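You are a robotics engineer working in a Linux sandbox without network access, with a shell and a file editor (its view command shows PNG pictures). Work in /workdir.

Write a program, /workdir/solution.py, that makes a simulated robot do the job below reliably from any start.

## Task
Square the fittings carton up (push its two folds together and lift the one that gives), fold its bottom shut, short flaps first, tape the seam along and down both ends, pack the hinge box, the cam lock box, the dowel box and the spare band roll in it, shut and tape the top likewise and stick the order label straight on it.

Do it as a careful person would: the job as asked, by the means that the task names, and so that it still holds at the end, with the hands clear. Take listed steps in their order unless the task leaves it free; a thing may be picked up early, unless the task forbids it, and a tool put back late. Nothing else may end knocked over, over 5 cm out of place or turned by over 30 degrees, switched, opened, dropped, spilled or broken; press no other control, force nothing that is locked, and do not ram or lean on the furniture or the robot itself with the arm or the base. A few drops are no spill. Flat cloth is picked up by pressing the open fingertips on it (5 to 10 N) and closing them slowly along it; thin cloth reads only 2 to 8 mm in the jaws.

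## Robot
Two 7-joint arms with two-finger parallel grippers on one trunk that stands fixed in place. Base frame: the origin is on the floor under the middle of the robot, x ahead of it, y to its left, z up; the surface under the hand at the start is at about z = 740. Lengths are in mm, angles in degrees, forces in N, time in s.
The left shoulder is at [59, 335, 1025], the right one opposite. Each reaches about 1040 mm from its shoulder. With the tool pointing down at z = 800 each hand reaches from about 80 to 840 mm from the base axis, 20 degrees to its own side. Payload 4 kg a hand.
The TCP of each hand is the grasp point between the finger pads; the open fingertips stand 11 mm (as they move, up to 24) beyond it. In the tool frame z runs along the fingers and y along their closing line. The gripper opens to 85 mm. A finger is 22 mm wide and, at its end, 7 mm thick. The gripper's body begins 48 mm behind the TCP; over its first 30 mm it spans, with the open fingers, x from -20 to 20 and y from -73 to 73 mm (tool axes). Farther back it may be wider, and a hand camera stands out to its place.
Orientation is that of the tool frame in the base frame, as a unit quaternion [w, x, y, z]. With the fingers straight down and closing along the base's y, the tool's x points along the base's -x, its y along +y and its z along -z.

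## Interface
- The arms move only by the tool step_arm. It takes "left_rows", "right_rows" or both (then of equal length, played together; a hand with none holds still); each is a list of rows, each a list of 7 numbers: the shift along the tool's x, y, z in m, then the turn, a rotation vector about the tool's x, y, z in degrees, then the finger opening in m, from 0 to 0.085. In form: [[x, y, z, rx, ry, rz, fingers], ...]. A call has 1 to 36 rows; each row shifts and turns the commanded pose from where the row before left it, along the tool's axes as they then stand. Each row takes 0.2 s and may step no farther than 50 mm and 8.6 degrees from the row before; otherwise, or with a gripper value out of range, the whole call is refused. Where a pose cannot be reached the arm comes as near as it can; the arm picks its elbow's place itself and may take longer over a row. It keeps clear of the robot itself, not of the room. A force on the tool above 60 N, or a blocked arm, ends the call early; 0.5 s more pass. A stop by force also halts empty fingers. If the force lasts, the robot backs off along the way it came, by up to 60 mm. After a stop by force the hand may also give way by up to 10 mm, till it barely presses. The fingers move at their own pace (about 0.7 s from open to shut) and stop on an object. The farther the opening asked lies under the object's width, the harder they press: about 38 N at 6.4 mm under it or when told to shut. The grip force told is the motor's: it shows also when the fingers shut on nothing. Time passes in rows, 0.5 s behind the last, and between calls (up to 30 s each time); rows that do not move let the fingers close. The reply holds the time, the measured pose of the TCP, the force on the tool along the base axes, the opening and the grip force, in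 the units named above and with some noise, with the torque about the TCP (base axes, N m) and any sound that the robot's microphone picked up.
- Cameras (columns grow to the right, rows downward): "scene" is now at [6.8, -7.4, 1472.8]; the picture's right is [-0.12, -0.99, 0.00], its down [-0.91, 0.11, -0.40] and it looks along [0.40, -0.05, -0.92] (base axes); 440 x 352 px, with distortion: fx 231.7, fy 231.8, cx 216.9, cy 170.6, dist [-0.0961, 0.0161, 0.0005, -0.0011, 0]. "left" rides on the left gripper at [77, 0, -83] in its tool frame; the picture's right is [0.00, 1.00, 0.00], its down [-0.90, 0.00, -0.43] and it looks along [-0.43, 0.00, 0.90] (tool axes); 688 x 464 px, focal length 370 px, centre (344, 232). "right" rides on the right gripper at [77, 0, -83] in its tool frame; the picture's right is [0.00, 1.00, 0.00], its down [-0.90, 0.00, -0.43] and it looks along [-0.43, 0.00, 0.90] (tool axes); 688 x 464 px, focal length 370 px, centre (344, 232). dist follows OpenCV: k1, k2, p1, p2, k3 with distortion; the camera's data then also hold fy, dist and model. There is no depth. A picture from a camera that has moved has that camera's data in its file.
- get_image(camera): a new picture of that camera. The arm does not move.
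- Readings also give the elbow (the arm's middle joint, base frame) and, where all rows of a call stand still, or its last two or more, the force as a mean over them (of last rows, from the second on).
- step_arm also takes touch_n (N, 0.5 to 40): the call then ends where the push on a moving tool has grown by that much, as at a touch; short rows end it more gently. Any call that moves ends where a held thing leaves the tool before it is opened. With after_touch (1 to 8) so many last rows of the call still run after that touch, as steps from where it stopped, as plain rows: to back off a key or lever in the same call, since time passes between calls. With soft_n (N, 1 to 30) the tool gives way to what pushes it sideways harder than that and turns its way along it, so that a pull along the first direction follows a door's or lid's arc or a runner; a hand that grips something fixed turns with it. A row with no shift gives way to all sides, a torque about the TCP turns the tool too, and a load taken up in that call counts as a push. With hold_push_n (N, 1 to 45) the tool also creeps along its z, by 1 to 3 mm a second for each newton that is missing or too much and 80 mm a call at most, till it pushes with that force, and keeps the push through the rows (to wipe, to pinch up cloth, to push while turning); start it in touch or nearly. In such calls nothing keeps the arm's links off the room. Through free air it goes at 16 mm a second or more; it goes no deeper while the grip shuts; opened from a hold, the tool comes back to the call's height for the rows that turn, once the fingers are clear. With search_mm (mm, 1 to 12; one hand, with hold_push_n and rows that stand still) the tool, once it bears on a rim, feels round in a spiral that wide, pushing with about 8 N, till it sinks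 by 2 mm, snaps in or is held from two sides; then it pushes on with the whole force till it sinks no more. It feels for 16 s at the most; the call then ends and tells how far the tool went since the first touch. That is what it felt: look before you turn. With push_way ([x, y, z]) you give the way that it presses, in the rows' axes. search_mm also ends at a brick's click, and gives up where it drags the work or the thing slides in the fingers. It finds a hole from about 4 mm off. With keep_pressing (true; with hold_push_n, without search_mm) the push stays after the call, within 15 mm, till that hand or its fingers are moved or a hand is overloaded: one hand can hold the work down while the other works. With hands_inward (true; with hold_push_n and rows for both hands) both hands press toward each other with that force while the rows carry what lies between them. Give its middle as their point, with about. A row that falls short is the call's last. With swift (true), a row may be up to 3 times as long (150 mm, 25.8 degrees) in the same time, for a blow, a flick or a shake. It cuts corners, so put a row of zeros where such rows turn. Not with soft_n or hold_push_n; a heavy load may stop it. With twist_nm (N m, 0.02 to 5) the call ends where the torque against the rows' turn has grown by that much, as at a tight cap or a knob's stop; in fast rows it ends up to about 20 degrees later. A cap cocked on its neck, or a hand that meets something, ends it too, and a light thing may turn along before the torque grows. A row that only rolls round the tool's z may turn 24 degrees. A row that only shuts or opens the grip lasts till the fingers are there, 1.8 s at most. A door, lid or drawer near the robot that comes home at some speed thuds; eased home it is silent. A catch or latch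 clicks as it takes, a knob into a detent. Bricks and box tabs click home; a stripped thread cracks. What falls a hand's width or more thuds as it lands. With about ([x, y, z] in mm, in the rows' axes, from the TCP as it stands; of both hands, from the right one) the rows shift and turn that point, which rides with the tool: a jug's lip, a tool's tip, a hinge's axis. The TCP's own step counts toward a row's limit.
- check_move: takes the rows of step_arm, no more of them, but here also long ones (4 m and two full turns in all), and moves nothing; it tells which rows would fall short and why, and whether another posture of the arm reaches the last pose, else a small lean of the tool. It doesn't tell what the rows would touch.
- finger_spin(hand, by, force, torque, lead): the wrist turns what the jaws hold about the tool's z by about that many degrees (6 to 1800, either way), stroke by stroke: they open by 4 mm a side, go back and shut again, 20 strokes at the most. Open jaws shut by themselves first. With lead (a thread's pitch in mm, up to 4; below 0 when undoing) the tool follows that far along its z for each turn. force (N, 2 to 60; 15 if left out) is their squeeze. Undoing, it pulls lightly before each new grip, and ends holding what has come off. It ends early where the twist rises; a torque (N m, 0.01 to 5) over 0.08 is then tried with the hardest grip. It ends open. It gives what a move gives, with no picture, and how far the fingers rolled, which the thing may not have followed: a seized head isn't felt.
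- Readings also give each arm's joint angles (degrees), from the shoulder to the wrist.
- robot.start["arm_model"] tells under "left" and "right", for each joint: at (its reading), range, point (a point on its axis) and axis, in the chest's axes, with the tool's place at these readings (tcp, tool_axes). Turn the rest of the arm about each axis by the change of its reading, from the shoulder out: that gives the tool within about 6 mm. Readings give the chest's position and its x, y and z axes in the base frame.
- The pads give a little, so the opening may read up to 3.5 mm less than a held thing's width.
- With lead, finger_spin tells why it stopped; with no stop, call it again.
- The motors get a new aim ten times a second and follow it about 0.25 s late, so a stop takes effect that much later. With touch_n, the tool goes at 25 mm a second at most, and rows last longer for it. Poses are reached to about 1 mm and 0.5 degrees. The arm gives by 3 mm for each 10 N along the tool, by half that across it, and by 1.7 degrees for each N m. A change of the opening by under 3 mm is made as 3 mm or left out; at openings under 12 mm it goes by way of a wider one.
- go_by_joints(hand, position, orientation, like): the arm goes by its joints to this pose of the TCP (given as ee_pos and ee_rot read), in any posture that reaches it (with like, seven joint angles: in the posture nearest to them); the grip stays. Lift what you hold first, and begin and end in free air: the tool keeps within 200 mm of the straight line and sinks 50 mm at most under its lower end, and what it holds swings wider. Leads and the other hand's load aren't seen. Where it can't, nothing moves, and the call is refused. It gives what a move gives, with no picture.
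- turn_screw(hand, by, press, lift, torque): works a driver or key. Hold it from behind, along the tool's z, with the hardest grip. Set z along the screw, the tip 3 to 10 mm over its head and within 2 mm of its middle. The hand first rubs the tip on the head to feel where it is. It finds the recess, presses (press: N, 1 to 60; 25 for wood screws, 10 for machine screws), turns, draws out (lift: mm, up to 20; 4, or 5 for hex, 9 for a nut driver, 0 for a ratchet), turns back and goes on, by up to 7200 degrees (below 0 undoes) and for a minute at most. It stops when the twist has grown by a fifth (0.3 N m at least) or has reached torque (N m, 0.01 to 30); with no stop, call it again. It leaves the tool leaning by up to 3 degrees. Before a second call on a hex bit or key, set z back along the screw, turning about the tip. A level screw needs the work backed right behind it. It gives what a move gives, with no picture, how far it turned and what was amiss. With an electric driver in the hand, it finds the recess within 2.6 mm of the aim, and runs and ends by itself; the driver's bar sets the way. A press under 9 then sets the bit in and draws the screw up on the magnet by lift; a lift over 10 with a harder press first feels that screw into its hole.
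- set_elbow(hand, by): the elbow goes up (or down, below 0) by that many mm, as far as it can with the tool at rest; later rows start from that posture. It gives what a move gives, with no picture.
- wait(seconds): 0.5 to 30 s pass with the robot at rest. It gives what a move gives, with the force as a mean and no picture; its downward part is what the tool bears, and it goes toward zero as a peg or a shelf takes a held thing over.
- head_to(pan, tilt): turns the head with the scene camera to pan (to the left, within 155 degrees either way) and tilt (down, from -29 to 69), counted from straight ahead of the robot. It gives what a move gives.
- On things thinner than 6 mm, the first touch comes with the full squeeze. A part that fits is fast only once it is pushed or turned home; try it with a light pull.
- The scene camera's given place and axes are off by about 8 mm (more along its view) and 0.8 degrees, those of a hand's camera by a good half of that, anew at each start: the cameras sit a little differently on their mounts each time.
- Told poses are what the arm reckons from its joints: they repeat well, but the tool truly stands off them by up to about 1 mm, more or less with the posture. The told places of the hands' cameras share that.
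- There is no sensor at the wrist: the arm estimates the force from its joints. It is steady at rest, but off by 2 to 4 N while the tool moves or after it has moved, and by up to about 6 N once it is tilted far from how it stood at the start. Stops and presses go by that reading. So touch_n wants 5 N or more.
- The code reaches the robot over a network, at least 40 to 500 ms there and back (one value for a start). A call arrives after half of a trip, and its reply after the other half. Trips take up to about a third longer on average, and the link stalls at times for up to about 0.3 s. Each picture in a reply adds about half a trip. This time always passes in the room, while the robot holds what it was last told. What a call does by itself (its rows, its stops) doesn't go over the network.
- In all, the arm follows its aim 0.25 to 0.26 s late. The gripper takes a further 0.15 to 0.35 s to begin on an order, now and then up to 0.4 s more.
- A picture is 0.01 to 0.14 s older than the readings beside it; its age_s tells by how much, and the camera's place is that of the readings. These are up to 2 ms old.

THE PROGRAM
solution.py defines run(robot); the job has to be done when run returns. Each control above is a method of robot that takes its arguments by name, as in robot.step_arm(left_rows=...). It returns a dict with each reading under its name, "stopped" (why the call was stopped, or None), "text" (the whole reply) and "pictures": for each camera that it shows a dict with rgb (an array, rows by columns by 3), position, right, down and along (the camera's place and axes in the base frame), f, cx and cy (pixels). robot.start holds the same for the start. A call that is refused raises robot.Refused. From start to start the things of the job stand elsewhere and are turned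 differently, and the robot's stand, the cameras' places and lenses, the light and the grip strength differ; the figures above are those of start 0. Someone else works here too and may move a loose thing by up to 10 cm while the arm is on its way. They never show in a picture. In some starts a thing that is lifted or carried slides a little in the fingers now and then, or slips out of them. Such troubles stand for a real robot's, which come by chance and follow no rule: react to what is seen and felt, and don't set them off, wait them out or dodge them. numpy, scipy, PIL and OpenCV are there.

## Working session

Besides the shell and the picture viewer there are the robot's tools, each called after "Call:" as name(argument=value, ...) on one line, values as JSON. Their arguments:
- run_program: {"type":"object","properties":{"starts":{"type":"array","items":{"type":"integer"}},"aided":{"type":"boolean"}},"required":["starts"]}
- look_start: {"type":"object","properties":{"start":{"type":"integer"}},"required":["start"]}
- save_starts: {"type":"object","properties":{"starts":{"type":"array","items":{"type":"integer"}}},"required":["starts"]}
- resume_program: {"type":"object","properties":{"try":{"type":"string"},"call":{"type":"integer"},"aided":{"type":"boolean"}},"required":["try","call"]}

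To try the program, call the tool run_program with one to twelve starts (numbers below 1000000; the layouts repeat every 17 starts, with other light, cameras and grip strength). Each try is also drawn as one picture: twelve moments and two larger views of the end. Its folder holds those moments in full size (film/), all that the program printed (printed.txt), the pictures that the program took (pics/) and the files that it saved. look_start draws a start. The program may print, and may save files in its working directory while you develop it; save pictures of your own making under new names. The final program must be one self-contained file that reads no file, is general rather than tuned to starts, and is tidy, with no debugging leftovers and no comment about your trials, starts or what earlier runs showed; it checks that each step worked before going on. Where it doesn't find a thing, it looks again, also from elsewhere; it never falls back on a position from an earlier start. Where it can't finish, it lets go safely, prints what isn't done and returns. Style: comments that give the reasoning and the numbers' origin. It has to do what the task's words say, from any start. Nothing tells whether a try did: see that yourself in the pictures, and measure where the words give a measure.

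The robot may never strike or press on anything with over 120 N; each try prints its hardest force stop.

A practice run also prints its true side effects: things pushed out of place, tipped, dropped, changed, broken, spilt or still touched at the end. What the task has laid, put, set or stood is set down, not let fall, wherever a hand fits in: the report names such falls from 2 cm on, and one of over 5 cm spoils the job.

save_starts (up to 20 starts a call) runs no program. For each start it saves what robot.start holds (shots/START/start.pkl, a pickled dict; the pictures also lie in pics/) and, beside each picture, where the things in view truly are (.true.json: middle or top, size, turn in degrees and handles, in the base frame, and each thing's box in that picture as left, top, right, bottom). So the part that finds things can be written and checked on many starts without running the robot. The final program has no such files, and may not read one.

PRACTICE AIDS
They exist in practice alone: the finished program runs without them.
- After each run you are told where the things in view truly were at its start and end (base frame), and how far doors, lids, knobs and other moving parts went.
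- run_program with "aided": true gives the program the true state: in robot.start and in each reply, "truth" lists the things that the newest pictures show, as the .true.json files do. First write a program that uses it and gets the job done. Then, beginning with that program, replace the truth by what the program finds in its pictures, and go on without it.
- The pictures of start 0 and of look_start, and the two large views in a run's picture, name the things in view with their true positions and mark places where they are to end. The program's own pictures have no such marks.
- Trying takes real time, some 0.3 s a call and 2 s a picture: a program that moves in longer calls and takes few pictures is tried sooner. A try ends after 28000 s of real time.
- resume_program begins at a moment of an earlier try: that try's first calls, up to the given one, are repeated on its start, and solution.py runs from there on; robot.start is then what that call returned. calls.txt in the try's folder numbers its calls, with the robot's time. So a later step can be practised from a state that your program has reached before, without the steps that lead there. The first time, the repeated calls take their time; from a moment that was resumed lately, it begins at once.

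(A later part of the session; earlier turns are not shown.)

```bash
cd /workdir; sed -n 330,650p src/skills.py
```

```text
def take_gun(body, eyes):
    def hover(gun):
        return {RIGHT: [body.arm[RIGHT].within_reach((*handle_pose(gun, 240), 50)), handle_pose(gun)]}

    gun = approach(body, eyes, GUN, hover, RIGHT)
    body.move(right=handle_pose(gun, 60))
    body.feel(right=handle_pose(gun))
    body.grip(RIGHT, 0)
    expect(19 < body.opening(RIGHT) < 25, 'the handle of the tape gun is not in the fingers')
    body.carrying[RIGHT] = GUN
    body.move(right=[handle_pose(gun, 60), body.arm[RIGHT].within_reach(handle_pose(gun, 300))], rest=0)


def gun_slide(body, eyes):
    """How the gun lies in the hand now: its weight turns it a little between the pads."""
    solids = [(s - GUN_GRIP * Z) * (1, -1, -1) for s in GUN_MODEL.solids()]
    slide = eyes.slide(RIGHT, GUN_MODEL.colour, solids, (RIGHT, SCENE))
    return np.zeros(3) if slide is None else slide


def lay_gun(body, eyes, home):
    body.fly(right=body.arm[RIGHT].within_reach(handle_pose(home, 300)))
    body.move(right=handle_pose(home, 110))
    slide = gun_slide(body, eyes)
    body.move(right=despite(slide, handle_pose(home, 40)), rest=0)
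    body.move(right=despite(slide, handle_pose(home)), mm=5, rest=2)
    del body.carrying[RIGHT]
    body.grip(RIGHT, 50)
    body.move(right=[handle_pose(home, 60), body.arm[RIGHT].within_reach(handle_pose(home, 240))])
    eyes.note(GUN, home)


def tape_seam(body, eyes, box):
    """Up the far end, along the seam and down the near end, where a tilt brings the blade down."""
    def way(*points):
        return [despite(slide, gun_pose(box, *point)) for point in points]

    def press(normal, wanted):
        """Presses the roller on until the hand is held off by wanted, in mm; tells how much farther that was."""
        farther = 0
        for _ in range(3):
            miss = wanted - (body.lag(RIGHT) - free) @ normal
            if abs(miss) > 1:
                step = np.clip(2 * miss, -4, 6)
                body.shift(right=-step * normal, mm=3, rest=3)
                farther += step
        expect(abs(farther) < 15, 'the roller does not meet the carton as it should')
        return farther

    slide = np.zeros(3)
    body.fly(right=way((160, 40, 0), (145, END, 0), (118, 8, 0), (40, 8, 0), (-40, 8, 25), (-120, 8, LEAN), (-145, END, 30)))
    slide = gun_slide(body, eyes)
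    expect(abs(slide[2]) < 13 and abs(slide[0]) < 15, 'the tape gun has slid in the fingers')
    body.move(right=way((150, 40, 0), (145, START, 0)), mm=15, rest=3)
    free, body.heard = body.lag(RIGHT), ''
    body.move(right=way((116, START, 0)), mm=4, rest=3)
    box = Place(*box.at(-press(box.u, 4)), box.yaw)
    body.move(right=way((116, -20, 0), (117, -5, 0), (118, 8, 0), (116, 15, 0), (105, 14, 0), (98, 8, 0)), mm=4, rest=2)
    expect('rip' in body.heard, 'the tape did not take')
    slide = slide - (press(Z, 5.5), 0, 0)
    body.move(right=way((40, 8, 0)), mm=4)
    # The tape now holds the flaps: the left hand makes way and pins the carton from the side.
    aside = beside_pose(box)
    body.shift(left=50 * Z)
    body.shift(left=100 * box.w)
    body.fly(left=shifted(aside, 45 * Z + 15 * box.w))
    body.move(left=shifted(aside, 20 * Z))
    body.move(left=aside, mm=6)
    body.move(right=way((0, 8, 10), (-40, 8, 27), (-80, 8, 44), (-105, 8, LEAN)), mm=5, deg=2.5)
    body.move(right=way((-116, 8, LEAN), (-121, 2, LEAN), (-118, -9, LEAN)), mm=3, rest=2)
    box = Place(*box.at(press(-box.u, 4)), box.yaw)
    body.move(right=way((-118, END, LEAN)), mm=4)
    body.heard = ''
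    for u, lean in ((-120, 40), (-122, 35), (-122, 30), (-120, 26)):
        if 'snap' not in body.heard:
            body.move(right=way((u, END, lean)), mm=4, deg=2, rest=2)
    cut = 'snap' in body.heard
    body.move(right=way((-145, END, 30)), mm=6)
    body.move(right=way((-150, 60, 20)))
    body.shift(left=40 * Z, mm=15)
    body.shift(left=60 * Z + 80 * box.w)
    expect(cut, 'the tape was not cut')


def bare_seam(body, eyes):
    """The shares of the seam and of the near end's tape that show bare card, which is paler than tape."""
    def hover(box):
        box = box.facing(0)
        return {LEFT: body.arm[LEFT].within_reach(eye_pose(box.at(-210, 20, 270), box.at(-90, 0, 40), box.w))}

    box = approach(body, eyes, CARTON, hover, LEFT, SCENE).facing(0)
    view = eyes.view(LEFT)

    def depth(points):
        r, g, b = np.moveaxis(view.read(view.rgb, view.project(box.put(np.array(points)))), -1, 0)
        return np.median((r - b) / (r + g + b + .05), axis=-1)

    card = np.median(depth([[(u, w, HALF_HEIGHT) for w in (-60, -45, 45, 60)] for u in range(-100, 101, 10)]))
    top = depth([[(u, w, HALF_HEIGHT) for w in (-12, -8, 8, 12)] for u in range(-105, 106, 5)])
    end = depth([[(-HALF_LENGTH, w, HALF_HEIGHT - down) for w in (-12, -6, 6, 12)] for down in range(6, 27, 4)])
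    return np.mean(top < 1.35 * card), np.mean(end < 1.35 * card)


# ---------------------------------------------------------------- the goods

# Where each goes: along the carton, and in the first or second row.
SLOTS = dict(zip(GOODS, ((-47, 0), (55, 0), (-50, 1), (50, 1))))


def good_size(eyes, name):
    return np.ptp(eyes.model[name].solids()[0], axis=0)


def grip_height(size):
    """Low enough for a full hold, with the fingertips still clear of the flat carton."""
    return np.clip(size[2], 28, 36)


def pick_poses(body, eyes, name, good, obstacles):
    """The grip on a good that keeps off the obstacles and that the left arm reaches best, tilted no more than it must.

    Returns its gap to the obstacles, the grip, and a pose over it."""
    size = good_size(eyes, name)
    arm, point = body.arm[LEFT], good.but(z=TABLE + grip_height(size)).middle
    away = unit((point - arm.shoulder) * vec(1, 1, 0))
    options = []
    for way in (good.u, -good.u) if size[0] > size[1] + 1 else [heading(a) for a in range(-120, 121, 30)]:
        tilted = [frame(leaning(away, tilt), way) for tilt in range(0, 31, 3)]
        R = next((R for R in tilted if arm.room((point + 55 * Z, R)) > 3), tilted[-1])
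        above = arm.within_reach((point + 200 * Z, R, 85))
        strain = body.route(LEFT, above)[0]
        for spare in (26, 14):
            opening = min(85, size[1] + spare)
            gap = min(hand_gap((point + up * Z, R, opening), obstacles) for up in (0, 30, 60, 100))
            options.append((strain - 5 * min(gap, 8) - spare / 2, gap, (point, R, opening), above))
    return min(options, key=lambda option: option[0])[1:]


def take_good(body, eyes, name, *cameras):
    """Returns how it hangs in the fingers, in the tool's axes."""
    def hover(good):
        _, grip, above = pick_poses(body, eyes, name, good, eyes.others(name))
        return {LEFT: [above, grip]}

    good = approach(body, eyes, name, hover, LEFT, *cameras)
    _, grip, _ = pick_poses(body, eyes, name, good, eyes.others(name))
    body.move(left=shifted(grip, 55 * Z))
    body.feel(left=grip)
    body.grip(LEFT, good_size(eyes, name)[1] - 4)
    expect(body.now['left_grip_force'] > 8, f'the {name} is not in the fingers')
    body.carrying[LEFT] = name
    solids = [(s - grip[0]) @ grip[1] for s in eyes.solids(name)]
    body.move(left=[shifted(grip[:2], 55 * Z), body.arm[LEFT].within_reach(shifted(grip[:2], 220 * Z))], mm=25)
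    return solids


def set_aside(body, eyes, zone):
    """Sets the good that the left hand holds down on a free spot outside the zone."""
    name, arm, R = body.carrying[LEFT], body.arm[LEFT], frame(-Z, X)
    size = good_size(eyes, name)
    spots = eyes.spots(20, size[0] / 2 + 15)
    body_of = block((-size[0] / 2, size[0] / 2), (-size[1] / 2 - 25, size[1] / 2 + 25), (0,))[:, :2]
    outline = np.linspace(body_of, body_of[[1, 3, 0, 2]], 5).reshape(-1, 2)
    others = np.c_[eyes.others(name)[::3, :2], np.full(len(eyes.others(name)[::3]), 10)]
    others = np.vstack([others, zone])

    def merit(spot):
        return min(clearance(others, spot + outline), 20) + min(arm.room((vec(*spot, TABLE + 100), R)), 40) / 2 - abs(spot[1] - 350) / 50

    spot = max(spots[spots[:, 1] > eyes.place[CARTON].middle[1] + 150], key=merit)
    point = vec(*spot, TABLE + grip_height(size))
    body.fly(left=[arm.within_reach((point + 220 * Z, R)), (point, R)])
    body.move(left=(point + 70 * Z, R))
    body.feel(left=(point + 35 * Z, R))
    body.move(left=(point, R), mm=5, rest=2)
    del body.carrying[LEFT]
    body.grip(LEFT, min(85, size[1] + 16))
    body.move(left=[(point + 60 * Z, R), arm.within_reach((point + 200 * Z, R))])
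    eyes.note(name, Place(*point, 0))


def pack_pose(box, u, w, lean, height):
    """The hand fits between the flaps only with its fingers closing across the carton and its camera toward
    the middle. It is then 136 wide in 150, so it has to lean by a degree for each mm that it goes aside."""
    return box.at(u, w, FLOOR + height - box.middle[2]), frame(leaning(box.w, lean), -np.sign(u) * box.u)


def watch_pose(body, box):
    """The right hand's camera looks into the carton from the right."""
    return body.arm[RIGHT].within_reach(eye_pose(box.middle + (-60, -270, 300), box.middle, -Y))


def put_good(body, eyes, solids):
    """Sets the good down in its slot. The hand can't get near a long wall,
    so the first row is then pushed up to it with shut fingers."""
    name = body.carrying[LEFT]
    size, (u, row) = good_size(eyes, name), SLOTS[name]
    w, lean = (-19, -15) if row else (13, 10)
    low = grip_height(size) * cos(lean) + size[1] / 2 * abs(sin(lean))

    def hover(box):
        box = box.facing(-90)
        return {LEFT: [body.arm[LEFT].within_reach(pack_pose(box, u, 0, 0, 240)), pack_pose(box, u, 13, 10, 35),
                       pack_pose(box, u, -24, -17, 35)]}

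    def pose(w, lean, height):
        return pack_pose(box, u, w, lean, height)

    box = approach(body, eyes, CARTON, hover, RIGHT, SCENE).facing(-90)
    if body.now['left_grip_force'] < 5:
        raise Slipped(f'the {body.carrying.pop(LEFT)} is no longer in the fingers')
    body.move(left=pose(0, 0, 225))
    try:
        body.feel(left=[pose(0, 0, 98), pose(w, lean, low + 38)])
        body.move(left=pose(w, lean, low + 14), mm=6, rest=2)
        blocked = norm(body.lag(LEFT)) > 9
        if not blocked:
            body.move(left=pose(w, lean, low), mm=4, rest=2)
        del body.carrying[LEFT], eyes.place[name]
        body.grip(LEFT, size[1] + 6)
        body.move(left=pose(w, lean, 72), mm=8)
        if not row and not blocked:
            flush = HALF_WIDTH - 3 - size[1] - 13
            body.move(left=[(*pose(0, 0, 72), 0), pose(-25, -17, 68)], mm=8, deg=5)
            body.move(left=[pose(-25, -17, 35), pose(flush, 8, 35), pose(0, 0, 40)], mm=5, deg=4)
    finally:
        if body.pose(LEFT)[0][2] < FLOOR + 90:
            body.move(left=pose(0, 0, 90), mm=15, rest=0)
        body.move(left=pose(0, 0, 230), mm=20)


# ---------------------------------------------------------------- the label

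def label_pose(label, way, tilt, opening=0, back=0):
    """Fingertips over and under the label's near left corner, pointing off its length by way."""
    ahead = heading(label.yaw + way)
    R = frame(leaning(ahead, 90 - tilt), np.cross(ahead, Z))
    return by_tip(label.at(-28, 15) - back * R[:, 2], R, opening)


def take_label(body, eyes):
    """The right arm is too near to lay its hand level there, so the left one reaches across.

    Returns the way that the fingers point on the label."""
    obstacles = eyes.others(LABEL)

    def best_grip(label):
        def merit(grip):
            poses = [label_pose(label, *grip, 26, back) for back in (0, 45)]
            gap = min(min(hand_gap(pose, obstacles) for pose in poses), 6)
            return min(body.arm[LEFT].room(*poses), 25) + 3 * gap - abs(grip[0] + 70) / 5 - grip[1] / 2
        return max(((way, tilt) for way in range(-90, -45, 4) for tilt in (8, 12, 16, 20, 24, 28)), key=merit)

    def hover(label):
        grip = best_grip(label)
        before = label_pose(label, *grip, 26, 45)
        return {LEFT: [body.arm[LEFT].within_reach(shifted(before, 130 * Z)), before, label_pose(label, *grip)],
                RIGHT: body.arm[RIGHT].within_reach(eye_pose(label.middle + (20, -30, 400), label.middle, X))}

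    label = approach(body, eyes, LABEL, hover, RIGHT)
    way, tilt = best_grip(label)
    body.move(left=shifted(label_pose(label, way, tilt, 26, 45), 60 * Z))
    body.feel(left=[label_pose(label, way, tilt, 26, 45), label_pose(label, way, tilt, 26)])
    body.grip(LEFT, 0)
    body.carrying[LEFT] = LABEL
    body.shift(left=-20 * label.u + 25 * Z, mm=3)
    body.shift(left=-40 * label.u + 120 * Z, mm=20)
    return way


def label_place(box):
    """As the leaflet shows it: in the middle of one long flap, along the seam."""
    box = box.facing(0)
    return Place(*box.at(0, 40, HALF_HEIGHT), box.yaw)


def stick_label(body, eyes, way):
    """The right hand sticks the free side down, the left one slides out, and the right one presses it all on."""
    def held(box, height):
        return shifted(label_pose(label_place(box), way, 10), height * Z)

    def hover(box):
        w = box.facing(0).w
        return {LEFT: [held(box, 110), held(box, 9)],
                RIGHT: body.arm[RIGHT].within_reach(eye_pose(box.at(z=360) - 110 * w, box.at(z=50) + 30 * w, -w))}

    def dab(u, w, gap):
        return by_tip(place.at(u, w, gap), frame(leaning(place.w, 20), -place.w))

    box = approach(body, eyes, CARTON, hover, RIGHT, SCENE)
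    place = label_place(box)
    body.move(left=held(box, 45), mm=15, rest=3)
    p, R, _ = label_pose(place, way, 0)
    slide = eyes.slide(LEFT, LABEL_MODEL.colour, [(s - p) @ R for s in LABEL_MODEL.at(place)], (RIGHT,))
    if slide is None:
        raise Slipped(f'the {body.carrying.pop(LEFT)} is not in the fingers')
    low = despite(slide, held(box, 9))
    body.move(left=[shifted(low, 30 * Z), low], mm=4, rest=2)
    body.fly(right=[dab(15, -15, 110), dab(15, -15, 0)])
    body.move(right=dab(15, -15, 20), mm=20)
    body.move(right=dab(15, -15, -5), mm=5, rest=2)
    del body.carrying[LEFT]
    body.move(left=(*shifted(low, 7 * Z)[:2], 16), rest=3)
    body.shift(left=-45 * low[1][:, 2], mm=3)
    body.shift(left=-60 * low[1][:, 2] + 120 * Z)
    spots = [(u, w) for w in (-20, 0, 20) for u in (32, 11, -11, -32)]
    body.move(right=[dab(15, -15, 14)] + [dab(u, w, gap) for u, w in spots for gap in (14, -5, -5, 14)], mm=10)
    body.shift(right=80 * Z)


def label_skew(body, eyes):
    """By how many degrees the label on the carton is off the seam; None if there is none."""
    def hover(box):
        return {RIGHT: body.arm[RIGHT].within_reach(eye_pose(box.at(z=380), box.middle, X))}

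    place = label_place(approach(body, eyes, CARTON, hover, RIGHT, SCENE))
    view = eyes.view(RIGHT)
    found, _, share, _ = fit(LABEL_MODEL, place, [view], [view.hidden], reaches=(25, 14, 8, 4, 3))
    return abs(wrap(found.yaw - place.yaw, 180)) if share > SEEN else None
```

```bash
cd /workdir; cat src/job.py; cat src/dbg.py; cat fv.sh lg.sh last.sh
```

```text
# ---------------------------------------------------------------- where to work

TURNING = 160   # the carton needs this radius to swing or flip: 146 to its farthest corner


def clearance(discs, points):
    """The least gap between discs on the table (x, y, radius) and points."""
    return (cdist(points[:, :2], discs[:, :2]) - discs[:, 2]).min()


def discs(places, radius):
    return np.array([(*place.middle[:2], radius) for place in places])


def work_spots(body, eyes):
    """Where to stand the carton: across for flips and packing, and more or less lengthwise for taping,
    whose way uses up most of the right arm's reach."""
    right, left = body.arm[RIGHT], body.arm[LEFT]
    fixed, goods = eyes.points(GUN, LABEL), [eyes.points(name) for name in GOODS]

    def space(x, y, front, back):
        """Goods can be moved, so they only count a little."""
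        disc = vec(x, y, TURNING)[None]
        gap = min(x - eyes.front - front, eyes.to_leaflet(vec(x, y)) - back, clearance(disc, fixed))
        return 3 * min(gap, 15) - 6 * sum(clearance(disc, points) < 0 for points in goods) - abs(y - 40) / 10

    def taping(x, y, yaw):
        boxes = [Place(x, y, z, yaw) for z in (ON_FLAPS, ON_BOTTOM)]
        return min(min(right.room(gun_pose(b, 150, END, 0), gun_pose(b, 118, 15, 0), gun_pose(b, -121, 3, LEAN),
                                  gun_pose(b, -145, END, 30)), left.room(beside_pose(b))) for b in boxes)

    def turning(x, y):
        low = Place(x, y, ON_BOTTOM, -90)
        return min(Carry(body, low.but(z=ON_SIDE), low, True, True).margin, left.room(pack_pose(low, 55, 0, 0, 200)) + 20)

    grid = [(x, y) for x in eyes.front + np.arange(100, 300, 12) for y in range(-80, 221, 20)]
    # The gun's roll stands out 205 behind the middle at the height of the leaflet's foot.
    spaces = sorted(((space(x, y, 125, 205), x, y) for x, y in grid), reverse=True)
    expect(spaces[0][0] > -120, 'there is no room to work')
    _, x, y, yaw = max((room + min(taping(x, y, yaw), 70) - abs(yaw + 10) / 2, x, y, yaw)
                       for room, x, y in spaces[:50] for yaw in range(-25, 26, 5))
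    spaces = sorted(((space(*spot, 95, TURNING) - norm(vec(x, y) - spot) / 10, *spot) for spot in grid), reverse=True)
    across = max(spaces[:70:2], key=lambda s: s[0] + turning(*s[1:]))[1:]
    return Place(*across, ON_FLAPS, -90), Place(x, y, ON_FLAPS, yaw)


def swept(start, goal):
    """Points on the flat carton's outline as it is first shifted and then turned from start to goal."""
    corners = sheet((-FOLD, FOLD), (-124.5, 124.5), (0, 0))
    outline = np.linspace(corners, corners[[1, 3, 0, 2]], 13)[:12].reshape(-1, 3)
    between = goal.but(yaw=start.yaw)
    places = [start.toward(between, f) for f in np.linspace(0, 1, 5)] + [between.toward(goal, f) for f in np.linspace(0, 1, 6)]
    return np.array([place.put(outline) for place in places])


def squaring_zone(flat, goal, across):
    """Where no goods may be while the flat carton is dragged to goal, squared up and flipped."""
    zone = [discs([Place(*goal.at(-FOLD - 20, ALONG), 0)], 42), discs([squared(goal), across], TURNING)]
    if goal is not flat:
        points = swept(flat, goal)[1:].reshape(-1, 3)
        zone.append(np.c_[points[:, :2], np.full(len(points), 8)])
    return np.vstack(zone)


def squaring_place(body, eyes, across):
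    """Where to square the carton up: as it lies, or dragged to where fingers fit at its folds and it is in good reach."""
    flat = eyes.place[CARTON]
    fixed, goods = eyes.points(GUN, LABEL), [eyes.points(name)[::3] for name in GOODS]
    fixed_discs = np.c_[fixed[::2, :2], np.zeros(len(fixed[::2]))]

    def gaps(outline):
        return min(clearance(fixed_discs, outline), eyes.to_leaflet(outline).min())

    def merit(goal):
        left, right = fold_poses(goal)
        lying = squared(goal)
        needs = [hand_gap(right, fixed) - 6, clearance(discs([lying], TURNING), fixed),
                 eyes.to_leaflet(lying.middle) - TURNING, min(goal.at(u, -48)[0] for u in (-FOLD, FOLD)) - eyes.front - 20,
                 body.arm[LEFT].room(shifted(left, 65 * Z)) - 5, body.arm[RIGHT].room(shifted(right, 65 * Z)) - 5]
        return (5 * sum(min(need, 0) for need in needs) - norm((lying.middle - across.middle)[:2]) / 4
                - max(0, abs(goal.yaw + 90) - 12) * 4 - (goal is not flat) * (20 + norm(goal.middle - flat.middle) / 10))

    def on_the_way(goal):
        outlines, zone = swept(flat, goal), squaring_zone(flat, goal, across)
        scrape = min(0, gaps(outlines.reshape(-1, 3)) - min(gaps(outlines[0]) - 1, 8))
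        return 10 * scrape - 15 * sum(clearance(zone, points) < 0 for points in goods)

    goals = [Place(*flat.middle + (dx, dy, 0), yaw) for dx in range(-150, 76, 15) for dy in range(-120, 136, 15)
             for yaw in {np.clip(flat.yaw, -100, -80), -90}]
    return max([flat] + sorted(goals, key=merit)[-120:], key=lambda goal: merit(goal) + on_the_way(goal))


# ---------------------------------------------------------------- the job

class Job:
    """The form that the carton is in tells which step comes next."""

    def __init__(self, robot):
        self.body = Body(robot)
        self.eyes = Eyes(self.body)
        self.surveyed = self.labelled = False
        self.across = self.spot = self.gun_home = self.label_way = None
        self.tapings = {}       # form: how often its seam was taped; None once it is found good
        self.flaws = []
        self.steps = [
            ('square the carton up', self.square), ('stand it bottom up', self.flip),
            ('fold the short bottom flaps', self.short_flaps), ('fold the long bottom flaps', self.long_flaps),
            ('tape the bottom', self.tape), ('turn it over', self.turn_over), ('stand it upright', self.flip),
            ('pack it and fold the short top flaps', self.pack), ('fold the long top flaps', self.long_flaps),
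            ('tape the top', self.tape), ('stick the label on', self.label)]

    def stage(self):
        return FORMS.index(self.eyes.model[CARTON])

    def reached(self, place=None):
        """Notes the next form; the next look checks it."""
        self.eyes.note(CARTON, place or self.eyes.place[CARTON], FORMS[self.stage() + 1])

    def loose_goods(self):
        return [name for name in GOODS if name in self.eyes.place]

    def work_zone(self):
        return discs([self.across, self.spot], TURNING)

    def clear(self, zone):
        """Sets aside the goods that lie in the zone, or that could not be picked up past the open carton."""
        body, eyes = self.body, self.eyes
        corners = FORMS[7].at(self.across.but(z=ON_BOTTOM))
        carton = np.vstack([np.linspace(s[i], s[j], 12) for s in corners for i in range(len(s)) for j in range(i)])
        in_the_way = [name for name in self.loose_goods() if clearance(zone, eyes.points(name)) < 0
                      or self.stage() <= 7 and pick_poses(body, eyes, name, eyes.place[name], carton)[0] < 8]
        for name in sorted(in_the_way, key=lambda n: -pick_poses(body, eyes, n, eyes.place[n], eyes.others(n))[0]):
            park(body, eyes, RIGHT)
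            take_good(body, eyes, name)
            set_aside(body, eyes, np.vstack([zone, discs([self.across], TURNING + 35)]))

    def square(self):
        body, eyes = self.body, self.eyes
        if not self.surveyed:
            survey(body, eyes)
            missing = find(body, eyes, GUN, LABEL, *GOODS)
            expect(not missing, 'not in sight: ' + ', '.join(missing))
            self.surveyed, self.gun_home = True, eyes.place[GUN]
        self.across, self.spot = work_spots(body, eyes)
        flat = eyes.place[CARTON]
        goal = squaring_place(body, eyes, self.across)
        self.clear(np.vstack([squaring_zone(flat, goal, self.across), self.work_zone()]))
        if goal is not flat:
            drag(body, eyes, goal)
        square_up(body, eyes)
        self.reached(squared(eyes.place[CARTON]))

    def flip(self):
        body, eyes, start = self.body, self.eyes, self.eyes.place[CARTON]
        end = self.across.but(z=FORMS[self.stage() + 1].height)
        if Carry(body, start, end, True, True).margin < 15:
            swing(body, eyes, self.across)
        carry(body, eyes, end, flip=True)
        self.reached(end)

    def short_flaps(self):
        swing(self.body, self.eyes, self.across)
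        fold_short_flaps(self.body, self.eyes)
        self.reached()

    def long_flaps(self):
        swing(self.body, self.eyes, self.spot)
        fold_long_flaps(self.body, self.eyes)
        self.reached()

    def tape(self, again=False):
        body, eyes = self.body, self.eyes
        if not eyes.place[CARTON].near(self.spot, 35, 12):
            swing(body, eyes, self.spot)
        box = hold_shut(body, eyes)
        take_gun(body, eyes)
        tape_seam(body, eyes, box)
        if not again:
            self.reached()
        lay_gun(body, eyes, self.gun_home)

    def check_tape(self):
        """Looks at the seam once, and tapes it again if it shows bare card."""
        form = self.stage()
        while self.tapings.setdefault(form, 1):
            top, end = bare_seam(self.body, self.eyes)
            if max(top / .1, end / .4) < 1 or self.tapings[form] == 1:
                self.flaws += ['the tape leaves card bare'] * int(max(top / .1, end / .4) >= 1)
                self.tapings[form] = None
            else:
                self.tapings[form] += 1
                self.tape(again=True)

    def turn_over(self):
        self.check_tape()
        swing(self.body, self.eyes, self.across)
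        self.flip()

    def pack(self):
        body, eyes = self.body, self.eyes
        swing(body, eyes, self.across)
        for name in self.loose_goods():
            body.fly(right=watch_pose(body, eyes.place[CARTON]))
            put_good(body, eyes, take_good(body, eyes, name))
        self.short_flaps()

    def label(self):
        body, eyes = self.body, self.eyes
        if LEFT not in body.carrying:
            self.check_tape()
            self.label_way = take_label(body, eyes)
        stick_label(body, eyes, self.label_way)
        self.labelled = True
        park(body, eyes, LEFT)
        skew = label_skew(body, eyes)
        if skew is None or skew > 8:
            self.flaws.append('the label is not straight on the carton')

    def let_go(self):
        """Backs both hands off whatever they touch, lays down the gun or a good, and parks."""
        body, eyes = self.body, self.eyes
        body.aim = {h: (*body.pose(h), body.aim[h][2] if h in body.carrying else body.opening(h)) for h in HANDS}
        if RIGHT not in body.carrying and body.opening(RIGHT) < 30 and body.now['right_grip_force'] > 8:
            body.grip(RIGHT, min(85, body.opening(RIGHT) + 12))
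        for h in HANDS:
            p, R, _ = body.aim[h]
            back = p - 35 * R[:, 2] * (h not in body.carrying)
            up = max(0, 1060 + 120 * (body.carrying.get(h) == GUN) - p[2])
            body.move(mm=20, **{h: [(back, R), body.arm[h].within_reach((back + up * Z, R))]})
        park(body, eyes, LEFT)
        if RIGHT in body.carrying:
            lay_gun(body, eyes, self.gun_home)
        park(body, eyes, RIGHT)
        if body.carrying.get(LEFT) in GOODS:
            set_aside(body, eyes, self.work_zone())

    def take_stock(self):
        """Finds out how things stand: the last step may have failed, or done its work all the same."""
        body, eyes, stage = self.body, self.eyes, self.stage()
        if not self.surveyed:
            return
        turning = stage in (5, 6) or stage == 7 and len(self.loose_goods()) == len(GOODS)
        first, last = (4 if stage == 5 else 5, 8) if turning else (max(stage - 1, 7 if stage >= 7 else 0), stage + 1)
        eyes.stances[CARTON] = FORMS[first:last + 1]
        missing = find(body, eyes, CARTON, GUN, *self.loose_goods(), *[LABEL] * (LEFT not in body.carrying))
        expect(CARTON not in missing, 'the carton is in none of the forms that it should have')

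    def run(self):
        failures = dict.fromkeys(range(len(FORMS)), 0)
        sound = True
        while not self.labelled:
            stage = self.stage()
            try:
                if not sound:
                    self.let_go()
                    self.take_stock()
                    sound, stage = True, self.stage()
                self.steps[stage][1]()
            except Trouble as trouble:
                print(f'Trying to {self.steps[stage][0]}: {trouble}.')
                sound = False
                failures[stage] += 1
                if failures[stage] > 3:
                    break
        try:
            self.let_go()
        except Trouble as trouble:
            print(f'Clearing the hands: {trouble}.')
        undone = [] if self.labelled else [name for name, _ in self.steps[self.stage():]]
        print('Not done: ' + '; '.join(undone + self.flaws) + '.' if undone or self.flaws else 'The carton is packed, taped and labelled.')


def run(robot):
    Job(robot).run()


LOG = open('log.txt', 'w')
def log(*a):
    print(*[np.round(x, 1) if isinstance(x, (np.ndarray, float)) else x for x in a], file=LOG, flush=True)
def truth(b):
    t = b.now.get('truth', [])
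    if isinstance(t, dict): t = t['things']
    return {x['name'].replace('fittings carton ', '').replace('fittings ', ''): x for x in t}
def ts(b):
    t = truth(b); c = t.get('carton')
    o = '%d,%d,%d y%d t%d ' % (*c['centre'], c['yaw'], c['tilt']) if c else ''
    if 'inside' in t: o += 'I%d,%d,%d ' % tuple(t['inside']['top'])
    g = lambda n: '%d' % t[n]['now'] if n in t else '.'
    o += 'W ' + ' '.join(g(w + ' wall') for w in ('left', 'right', 'back'))
    for e in ('bottom', 'top'):
        o += ' ' + e[0].upper() + ' ' + ' '.join(g('%s %s flap' % (w, e)) for w in ('left', 'right', 'front', 'back'))
    return o
def thing(b, n):
    t = truth(b).get(n)
    return '%s %s y%s t%s' % (n[:5], [int(v) for v in t['centre']], t['yaw'], t['tilt']) if t else n[:5] + ' -'
_call = Body.call
NCALL = [0]
def call(self, name, **kw):
    import sys
    r = _call(self, name, **kw); NCALL[0] += 1
    fr = sys._getframe(1)
    while fr.f_code.co_name in ('move', 'shift', 'grip', 'fly', 'wait', '<lambda>', 'snap'): fr = fr.f_back
    f = lambda v: '[' + ' '.join('%.0f' % x for x in v) + ']'
    if name != 'get_image':
        hs = [h for h in HANDS if h + '_rows' in kw]
        log(NCALL[0], '%s:%d' % (fr.f_code.co_name, fr.f_lineno), *['%s%s e%s F%s g%.0f/%.0f' % (h[0], f(self.pose(h)[0]), f(self.lag(h)), f(self.force(h)), self.opening(h), self.now[h + '_grip_force']) for h in hs],
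            '|', ts(self), *re.findall('heard:(.*)', r['text']), 'STOP ' + r['stopped'][:110] if r['stopped'] else '', '#', *[f(self.joints(h)) for h in hs])
    if 'heard' in r['text'] and RAW: log('   RAW', r['text'][max(0, r['text'].index('heard') - 60):][:200].replace('\n', ' / '))
    return r
RAW = 0
Body.call = call
def snap(b, cam='scene'): return b.call('get_image', camera=cam)['pictures'][cam]
B = []
def mark(tag, p=None):
    log('==', tag, *[thing(B[0], n) for n in list(GOODS) + ['red tape gun']]); snap(B[0])
#!/bin/bash
# fv.sh layout stage hand [head]
V=$2 H=$3 W=1 python3 fake.py $1 | sed "s/[()',]//g; s/  */ /g; s/approach [0-9]* //" | cut -c1-130 | sed -n "${4:-1,12}p"
#!/bin/bash
# lg.sh [n] [grep]  (Q=1 keeps joints, D=dir)
cd /workdir; D=${D:-$(./last.sh)}
if [ -z "$Q" ]; then sed 's/ *#.*//' $D/log.txt; else cat $D/log.txt; fi | grep -E "${2:-.}" | cut -c1-${W:-220} | tail -n ${1:-60}; tail -n 8 $D/printed.txt | cut -c1-300; tail -1 $D/calls.txt
#!/bin/bash
ls -d /workdir/runs/* | sort | tail -${1:-1} | head -1
```

```bash
cd /workdir; cat fake.py
```

```text
import os,sys,json,pickle,time; os.environ['OMP_NUM_THREADS']='1'; os.environ['OPENBLAS_NUM_THREADS']='1'
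SRC=[(f,open('/workdir/src/%s.py'%f).read()) for f in ('core','eyes','skills','job')]
for f,t in SRC: exec(compile(t,f,'exec'))
TAB=json.load(open('/workdir/tables.json'))
_expect=expect
def expect(good,what):
    if not good and any(k in what for k in ('room','sight')): print('   EXPECT',what)
def world(s):
    th={}
    for c in ['scene','right','left']:
        for t in json.load(open(f'/workdir/shots/{s}/pics/000_{c}.true.json'))['things']: th[t['name']]=t
    if s in (4,9): th['red tape gun']={'centre':{4:[711,-133,769],9:[663,-151,769]}[s],'yaw':{4:-5,9:-9}[s]}
    P=lambda n:Place(*th[n]['centre'],th[n]['yaw'])
    c=P('fittings carton'); g=P('red tape gun'); l=P('order label')
    return {CARTON:Place(*c.at(75),c.yaw),GUN:Place(*g.at(-42,-18.4),g.yaw),LABEL:l.but(yaw=l.yaw+90),**{n:P(n) for n in GOODS}}
def spheres(p,R,g,P,held):
    t=tip_length(g); s=[(x,y*(g/2+3.5),t-4,4) for x in(-7,7) for y in(-1,1)]
    s+=[(x,y*(32+g*.55),-22,7) for x in(-8,8) for y in(-1,1)]+[(x,y*(48+g*.18),-70,10) for x in(-10,10) for y in(-1,1)]
    s+=[(0,0,-115,38),(0,0,-150,42),(0,0,-200,44),(0,0,-255,44),(0,0,-308,48),(80,0,-98,17),(-41,0,-100,14),(68,25,-150,20),(68,-25,-150,20)]
    if held==GUN: s+=[(80+30*cos(a),-27+30*sin(a),6,24) for a in range(0,360,60)]+[(183,32,8,13),(165,5,8,10),(-100,0,8,12),(-50,0,8,12)]
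    s=np.array(s); c=p+s[:,:3]@R.T
    fa=np.array([P[5]+(P[3]-P[5])*f for f in(.25,.5,.75,1)])
    return np.vstack([c,fa]),np.r_[s[:,3],[48]*4]
class Fake:
    class Refused(Exception): pass
    def __init__(s,n):
        s.start=pickle.load(open(f'/workdir/shots/{n}/start.pkl','rb'))
        s.A={h:Arm(s.start['arm_model'][h],vec(*s.start['chest position'])) for h in HANDS}
        s.q={h:vec(*s.start[h+'_joint angles']) for h in HANDS}; s.g={h:85 for h in HANDS}
        s.c={h:s.A[h].forward(s.q[h])[:2] for h in HANDS}; s.bad={}; s.first={}; s.t=0; s.nj=0; s.n=0
        s.start.update(s.rep())
    def where(s):
        fr=sys._getframe(2); chain=[]
        while fr and fr.f_code.co_name!='run': chain.append((fr.f_code.co_name,fr.f_lineno)); fr=fr.f_back
        return chain
    def note(s,k,v,chain):
        c=[x for x in chain if x[0] not in('call','move','shift','grip','fly','feel','step_arm','approach','views_from')][0]
        k=s.first.setdefault((s.job.stage(),c[0],k[:7]),'%d.%s:%d %s'%(s.job.stage(),c[0][:9],c[1],k))
        if abs(v)>abs(s.bad.get(k,0)): s.bad[k]=int(v)
    def rep(s):
        o={'stopped':None,'text':'heard: rip snap'}; s.n+=1
        for h in HANDS:
            p,R=s.c[h]; x,y,z,w=Rotation.from_matrix(R).as_quat()
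            o.update({h+'_ee_pos':p,h+'_ee_rot':[w,x,y,z],h+'_joint angles':s.q[h],h+'_opening':s.g[h],h+'_grip_force':20*(s.g[h]<60 and h in s.job.body.carrying) if hasattr(s,'job') else 0})
        return o
    def wait(s,seconds): s.t+=seconds; return s.rep()
    def head_to(s,**k): return s.rep()
    def go_by_joints(s,hand,position,orientation,like): s.q[hand]=vec(*like); s.t+=2; s.nj+=1; return s.rep()
    def step_arm(s,touch_n=None,**kw):
        chain=s.where(); names=[c[0] for c in chain]; e=s.job.eyes; held=s.job.body.carrying
        flying='fly' in names or 'feel' in names and 'put_good' not in names and 'drag' not in names and 'fold_long_flaps' not in names
        n=len(next(iter(kw.values()))); s.t+=.2*n+.8
        ob={k:e.points(k) for k in e.place if k not in held.values() and (k!=CARTON or flying)}
        ob['leaf']=np.vstack([np.linspace(a,b,25) for a,b in zip(*[np.linspace(vec(x,y,TABLE),vec(x+95,y,TABLE+265),15) for x,y in e.leaflet])])
        if 'take_gun' in names or 'lay_gun' in names: ob.pop(GUN,None)
        for k in range(n):
            for h in HANDS:
                if h+'_rows' not in kw: continue
                r=np.array(kw[h+'_rows'][k]); p,R=s.c[h]
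                assert norm(r[:3])<=.05 and norm(r[3:6])<=8.6
                s.c[h]=(p+R@r[:3]*1000,R@matrix(np.radians(r[3:6]))); s.g[h]=r[6]*1000
            if k%2 and k<n-1: continue
            S={}
            for h in HANDS:
                if h+'_rows' in kw:
                    s.q[h],er=s.A[h].follow(s.q[h],s.c[h])
                    if er>8: s.note(h[0]+' miss q'+''.join(str(i+1) for i in np.where(abs(s.q[h]-s.A[h].middle)>s.A[h].limit-s.A[h].middle-1)[0]),er,chain)
                p,R,P,_=s.A[h].forward(s.q[h]); S[h]=c,r=spheres(p,R,s.g[h],P,held.get(h))
                if h+'_rows' not in kw: continue
                if (c[:,2]-r).min()<TABLE-3 and held.get(h)!=GUN: s.note(h[0]+' table',(c[:,2]-r).min()-TABLE,chain)
                if (c[:,1]-r).min()<e.right-145+10: s.note(h[0]+' wall',(c[:,1]-r).min()-e.right+145,chain)
                for n_,pts in ob.items():
                    if n_ in GOODS and ('take_good' in names) and norm(e.place[n_].middle[:2]-p[:2])<20 or n_==LABEL and 'take_label' in names and h==LEFT: continue
                    D=(cdist(c,pts)-r[:,None]).min(1); d=D.min()
                    if d<2: s.note(h[0]+' '+n_[:5]+'#%d'%D.argmin(),d-.99 if d<0 else d+1,chain)
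            d=(cdist(S[LEFT][0],S[RIGHT][0])-S[LEFT][1][:,None]-S[RIGHT][1]).min()
            if d<8: s.note('hands',d-.99 if d<0 else d+1,chain)
        if os.environ.get('V') and str(s.job.stage()) in os.environ['V'].split(','):
            for h in os.environ.get('H','left').split():
                if h+'_rows' in kw: sys.stdout.write('%s %s %s room %d sw %d\n'%([x for x in chain if x[0] not in('call','move','step_arm')][:3],np.int32(s.c[h][0]),np.int32(s.q[h]),s.A[h].room(s.c[h]),s.A[h].swivel(s.q[h]))); sys.stdout.flush()
        return s.rep()
def one(n):
    W=world(n); f=Fake(n); t0=time.process_time(); out=[]
    def table(e,v): e.front,e.right,e.left,e.leaflet=TAB[n]; e.body.arm[RIGHT].wall=e.right-145
    def see(e,name,views):
        if name not in e.place: e.note(name,W[name])
        return True
    Eyes.view=lambda e,c:None; Eyes.find_table=table; Eyes.see=see; Eyes.calibrate=lambda e,v:True; Eyes.slide=lambda *a:np.zeros(3)
    g=globals(); g['bare_seam']=lambda b,e:(b.fly(left=b.arm[LEFT].within_reach(eye_pose(e.place[CARTON].facing(0).at(-210,20,270),e.place[CARTON].facing(0).at(-90,0,40),e.place[CARTON].facing(0).w))),(0,0))[1]; g['label_skew']=lambda *a:0; g['print']=lambda *a:out.append(' '.join(a)) if 'packed' not in a[0] else 0
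    Body.lag=lambda b,h:np.zeros(3)
    for k in ('drag','set_aside'):
        def w(b,e,x,k=k,fn=g.setdefault('_'+k,g[k])):
            if k=='drag': out.append('D(%d,%d,%d)'%(*(x.middle-e.place[CARTON].middle)[:2],x.yaw-e.place[CARTON].yaw)); fn(b,e,x)
            else: nm=b.carrying[LEFT]; fn(b,e,x); out.append('%s(%d,%d)'%(nm[:3],*e.place[nm].middle[:2]))
        g[k]=w
    f.job=j=Job(f); j.run()
    return '%d a(%d,%d) s(%d,%d|%d) %s t%d j%d n%d cpu%d :: '%(n,*j.across.middle[:2],*j.spot.middle[:2],j.spot.yaw,' '.join(out),f.t,f.nj,f.n,time.process_time()-t0)+'; '.join('%s %d'%kv for kv in f.bad.items())
# the fake has no contact, so pressing on is left out
SRC_SK=dict(SRC)['skills'].replace('if abs(miss) > 1:','if False:'); exec(compile(SRC_SK,'skills','exec'))
if __name__=='__main__':
    from multiprocessing import Pool
    for r in Pool(2).imap(one,[int(a) for a in sys.argv[1:]] or range(17)): print(r[:int(os.environ.get('W',700))],flush=True)
```

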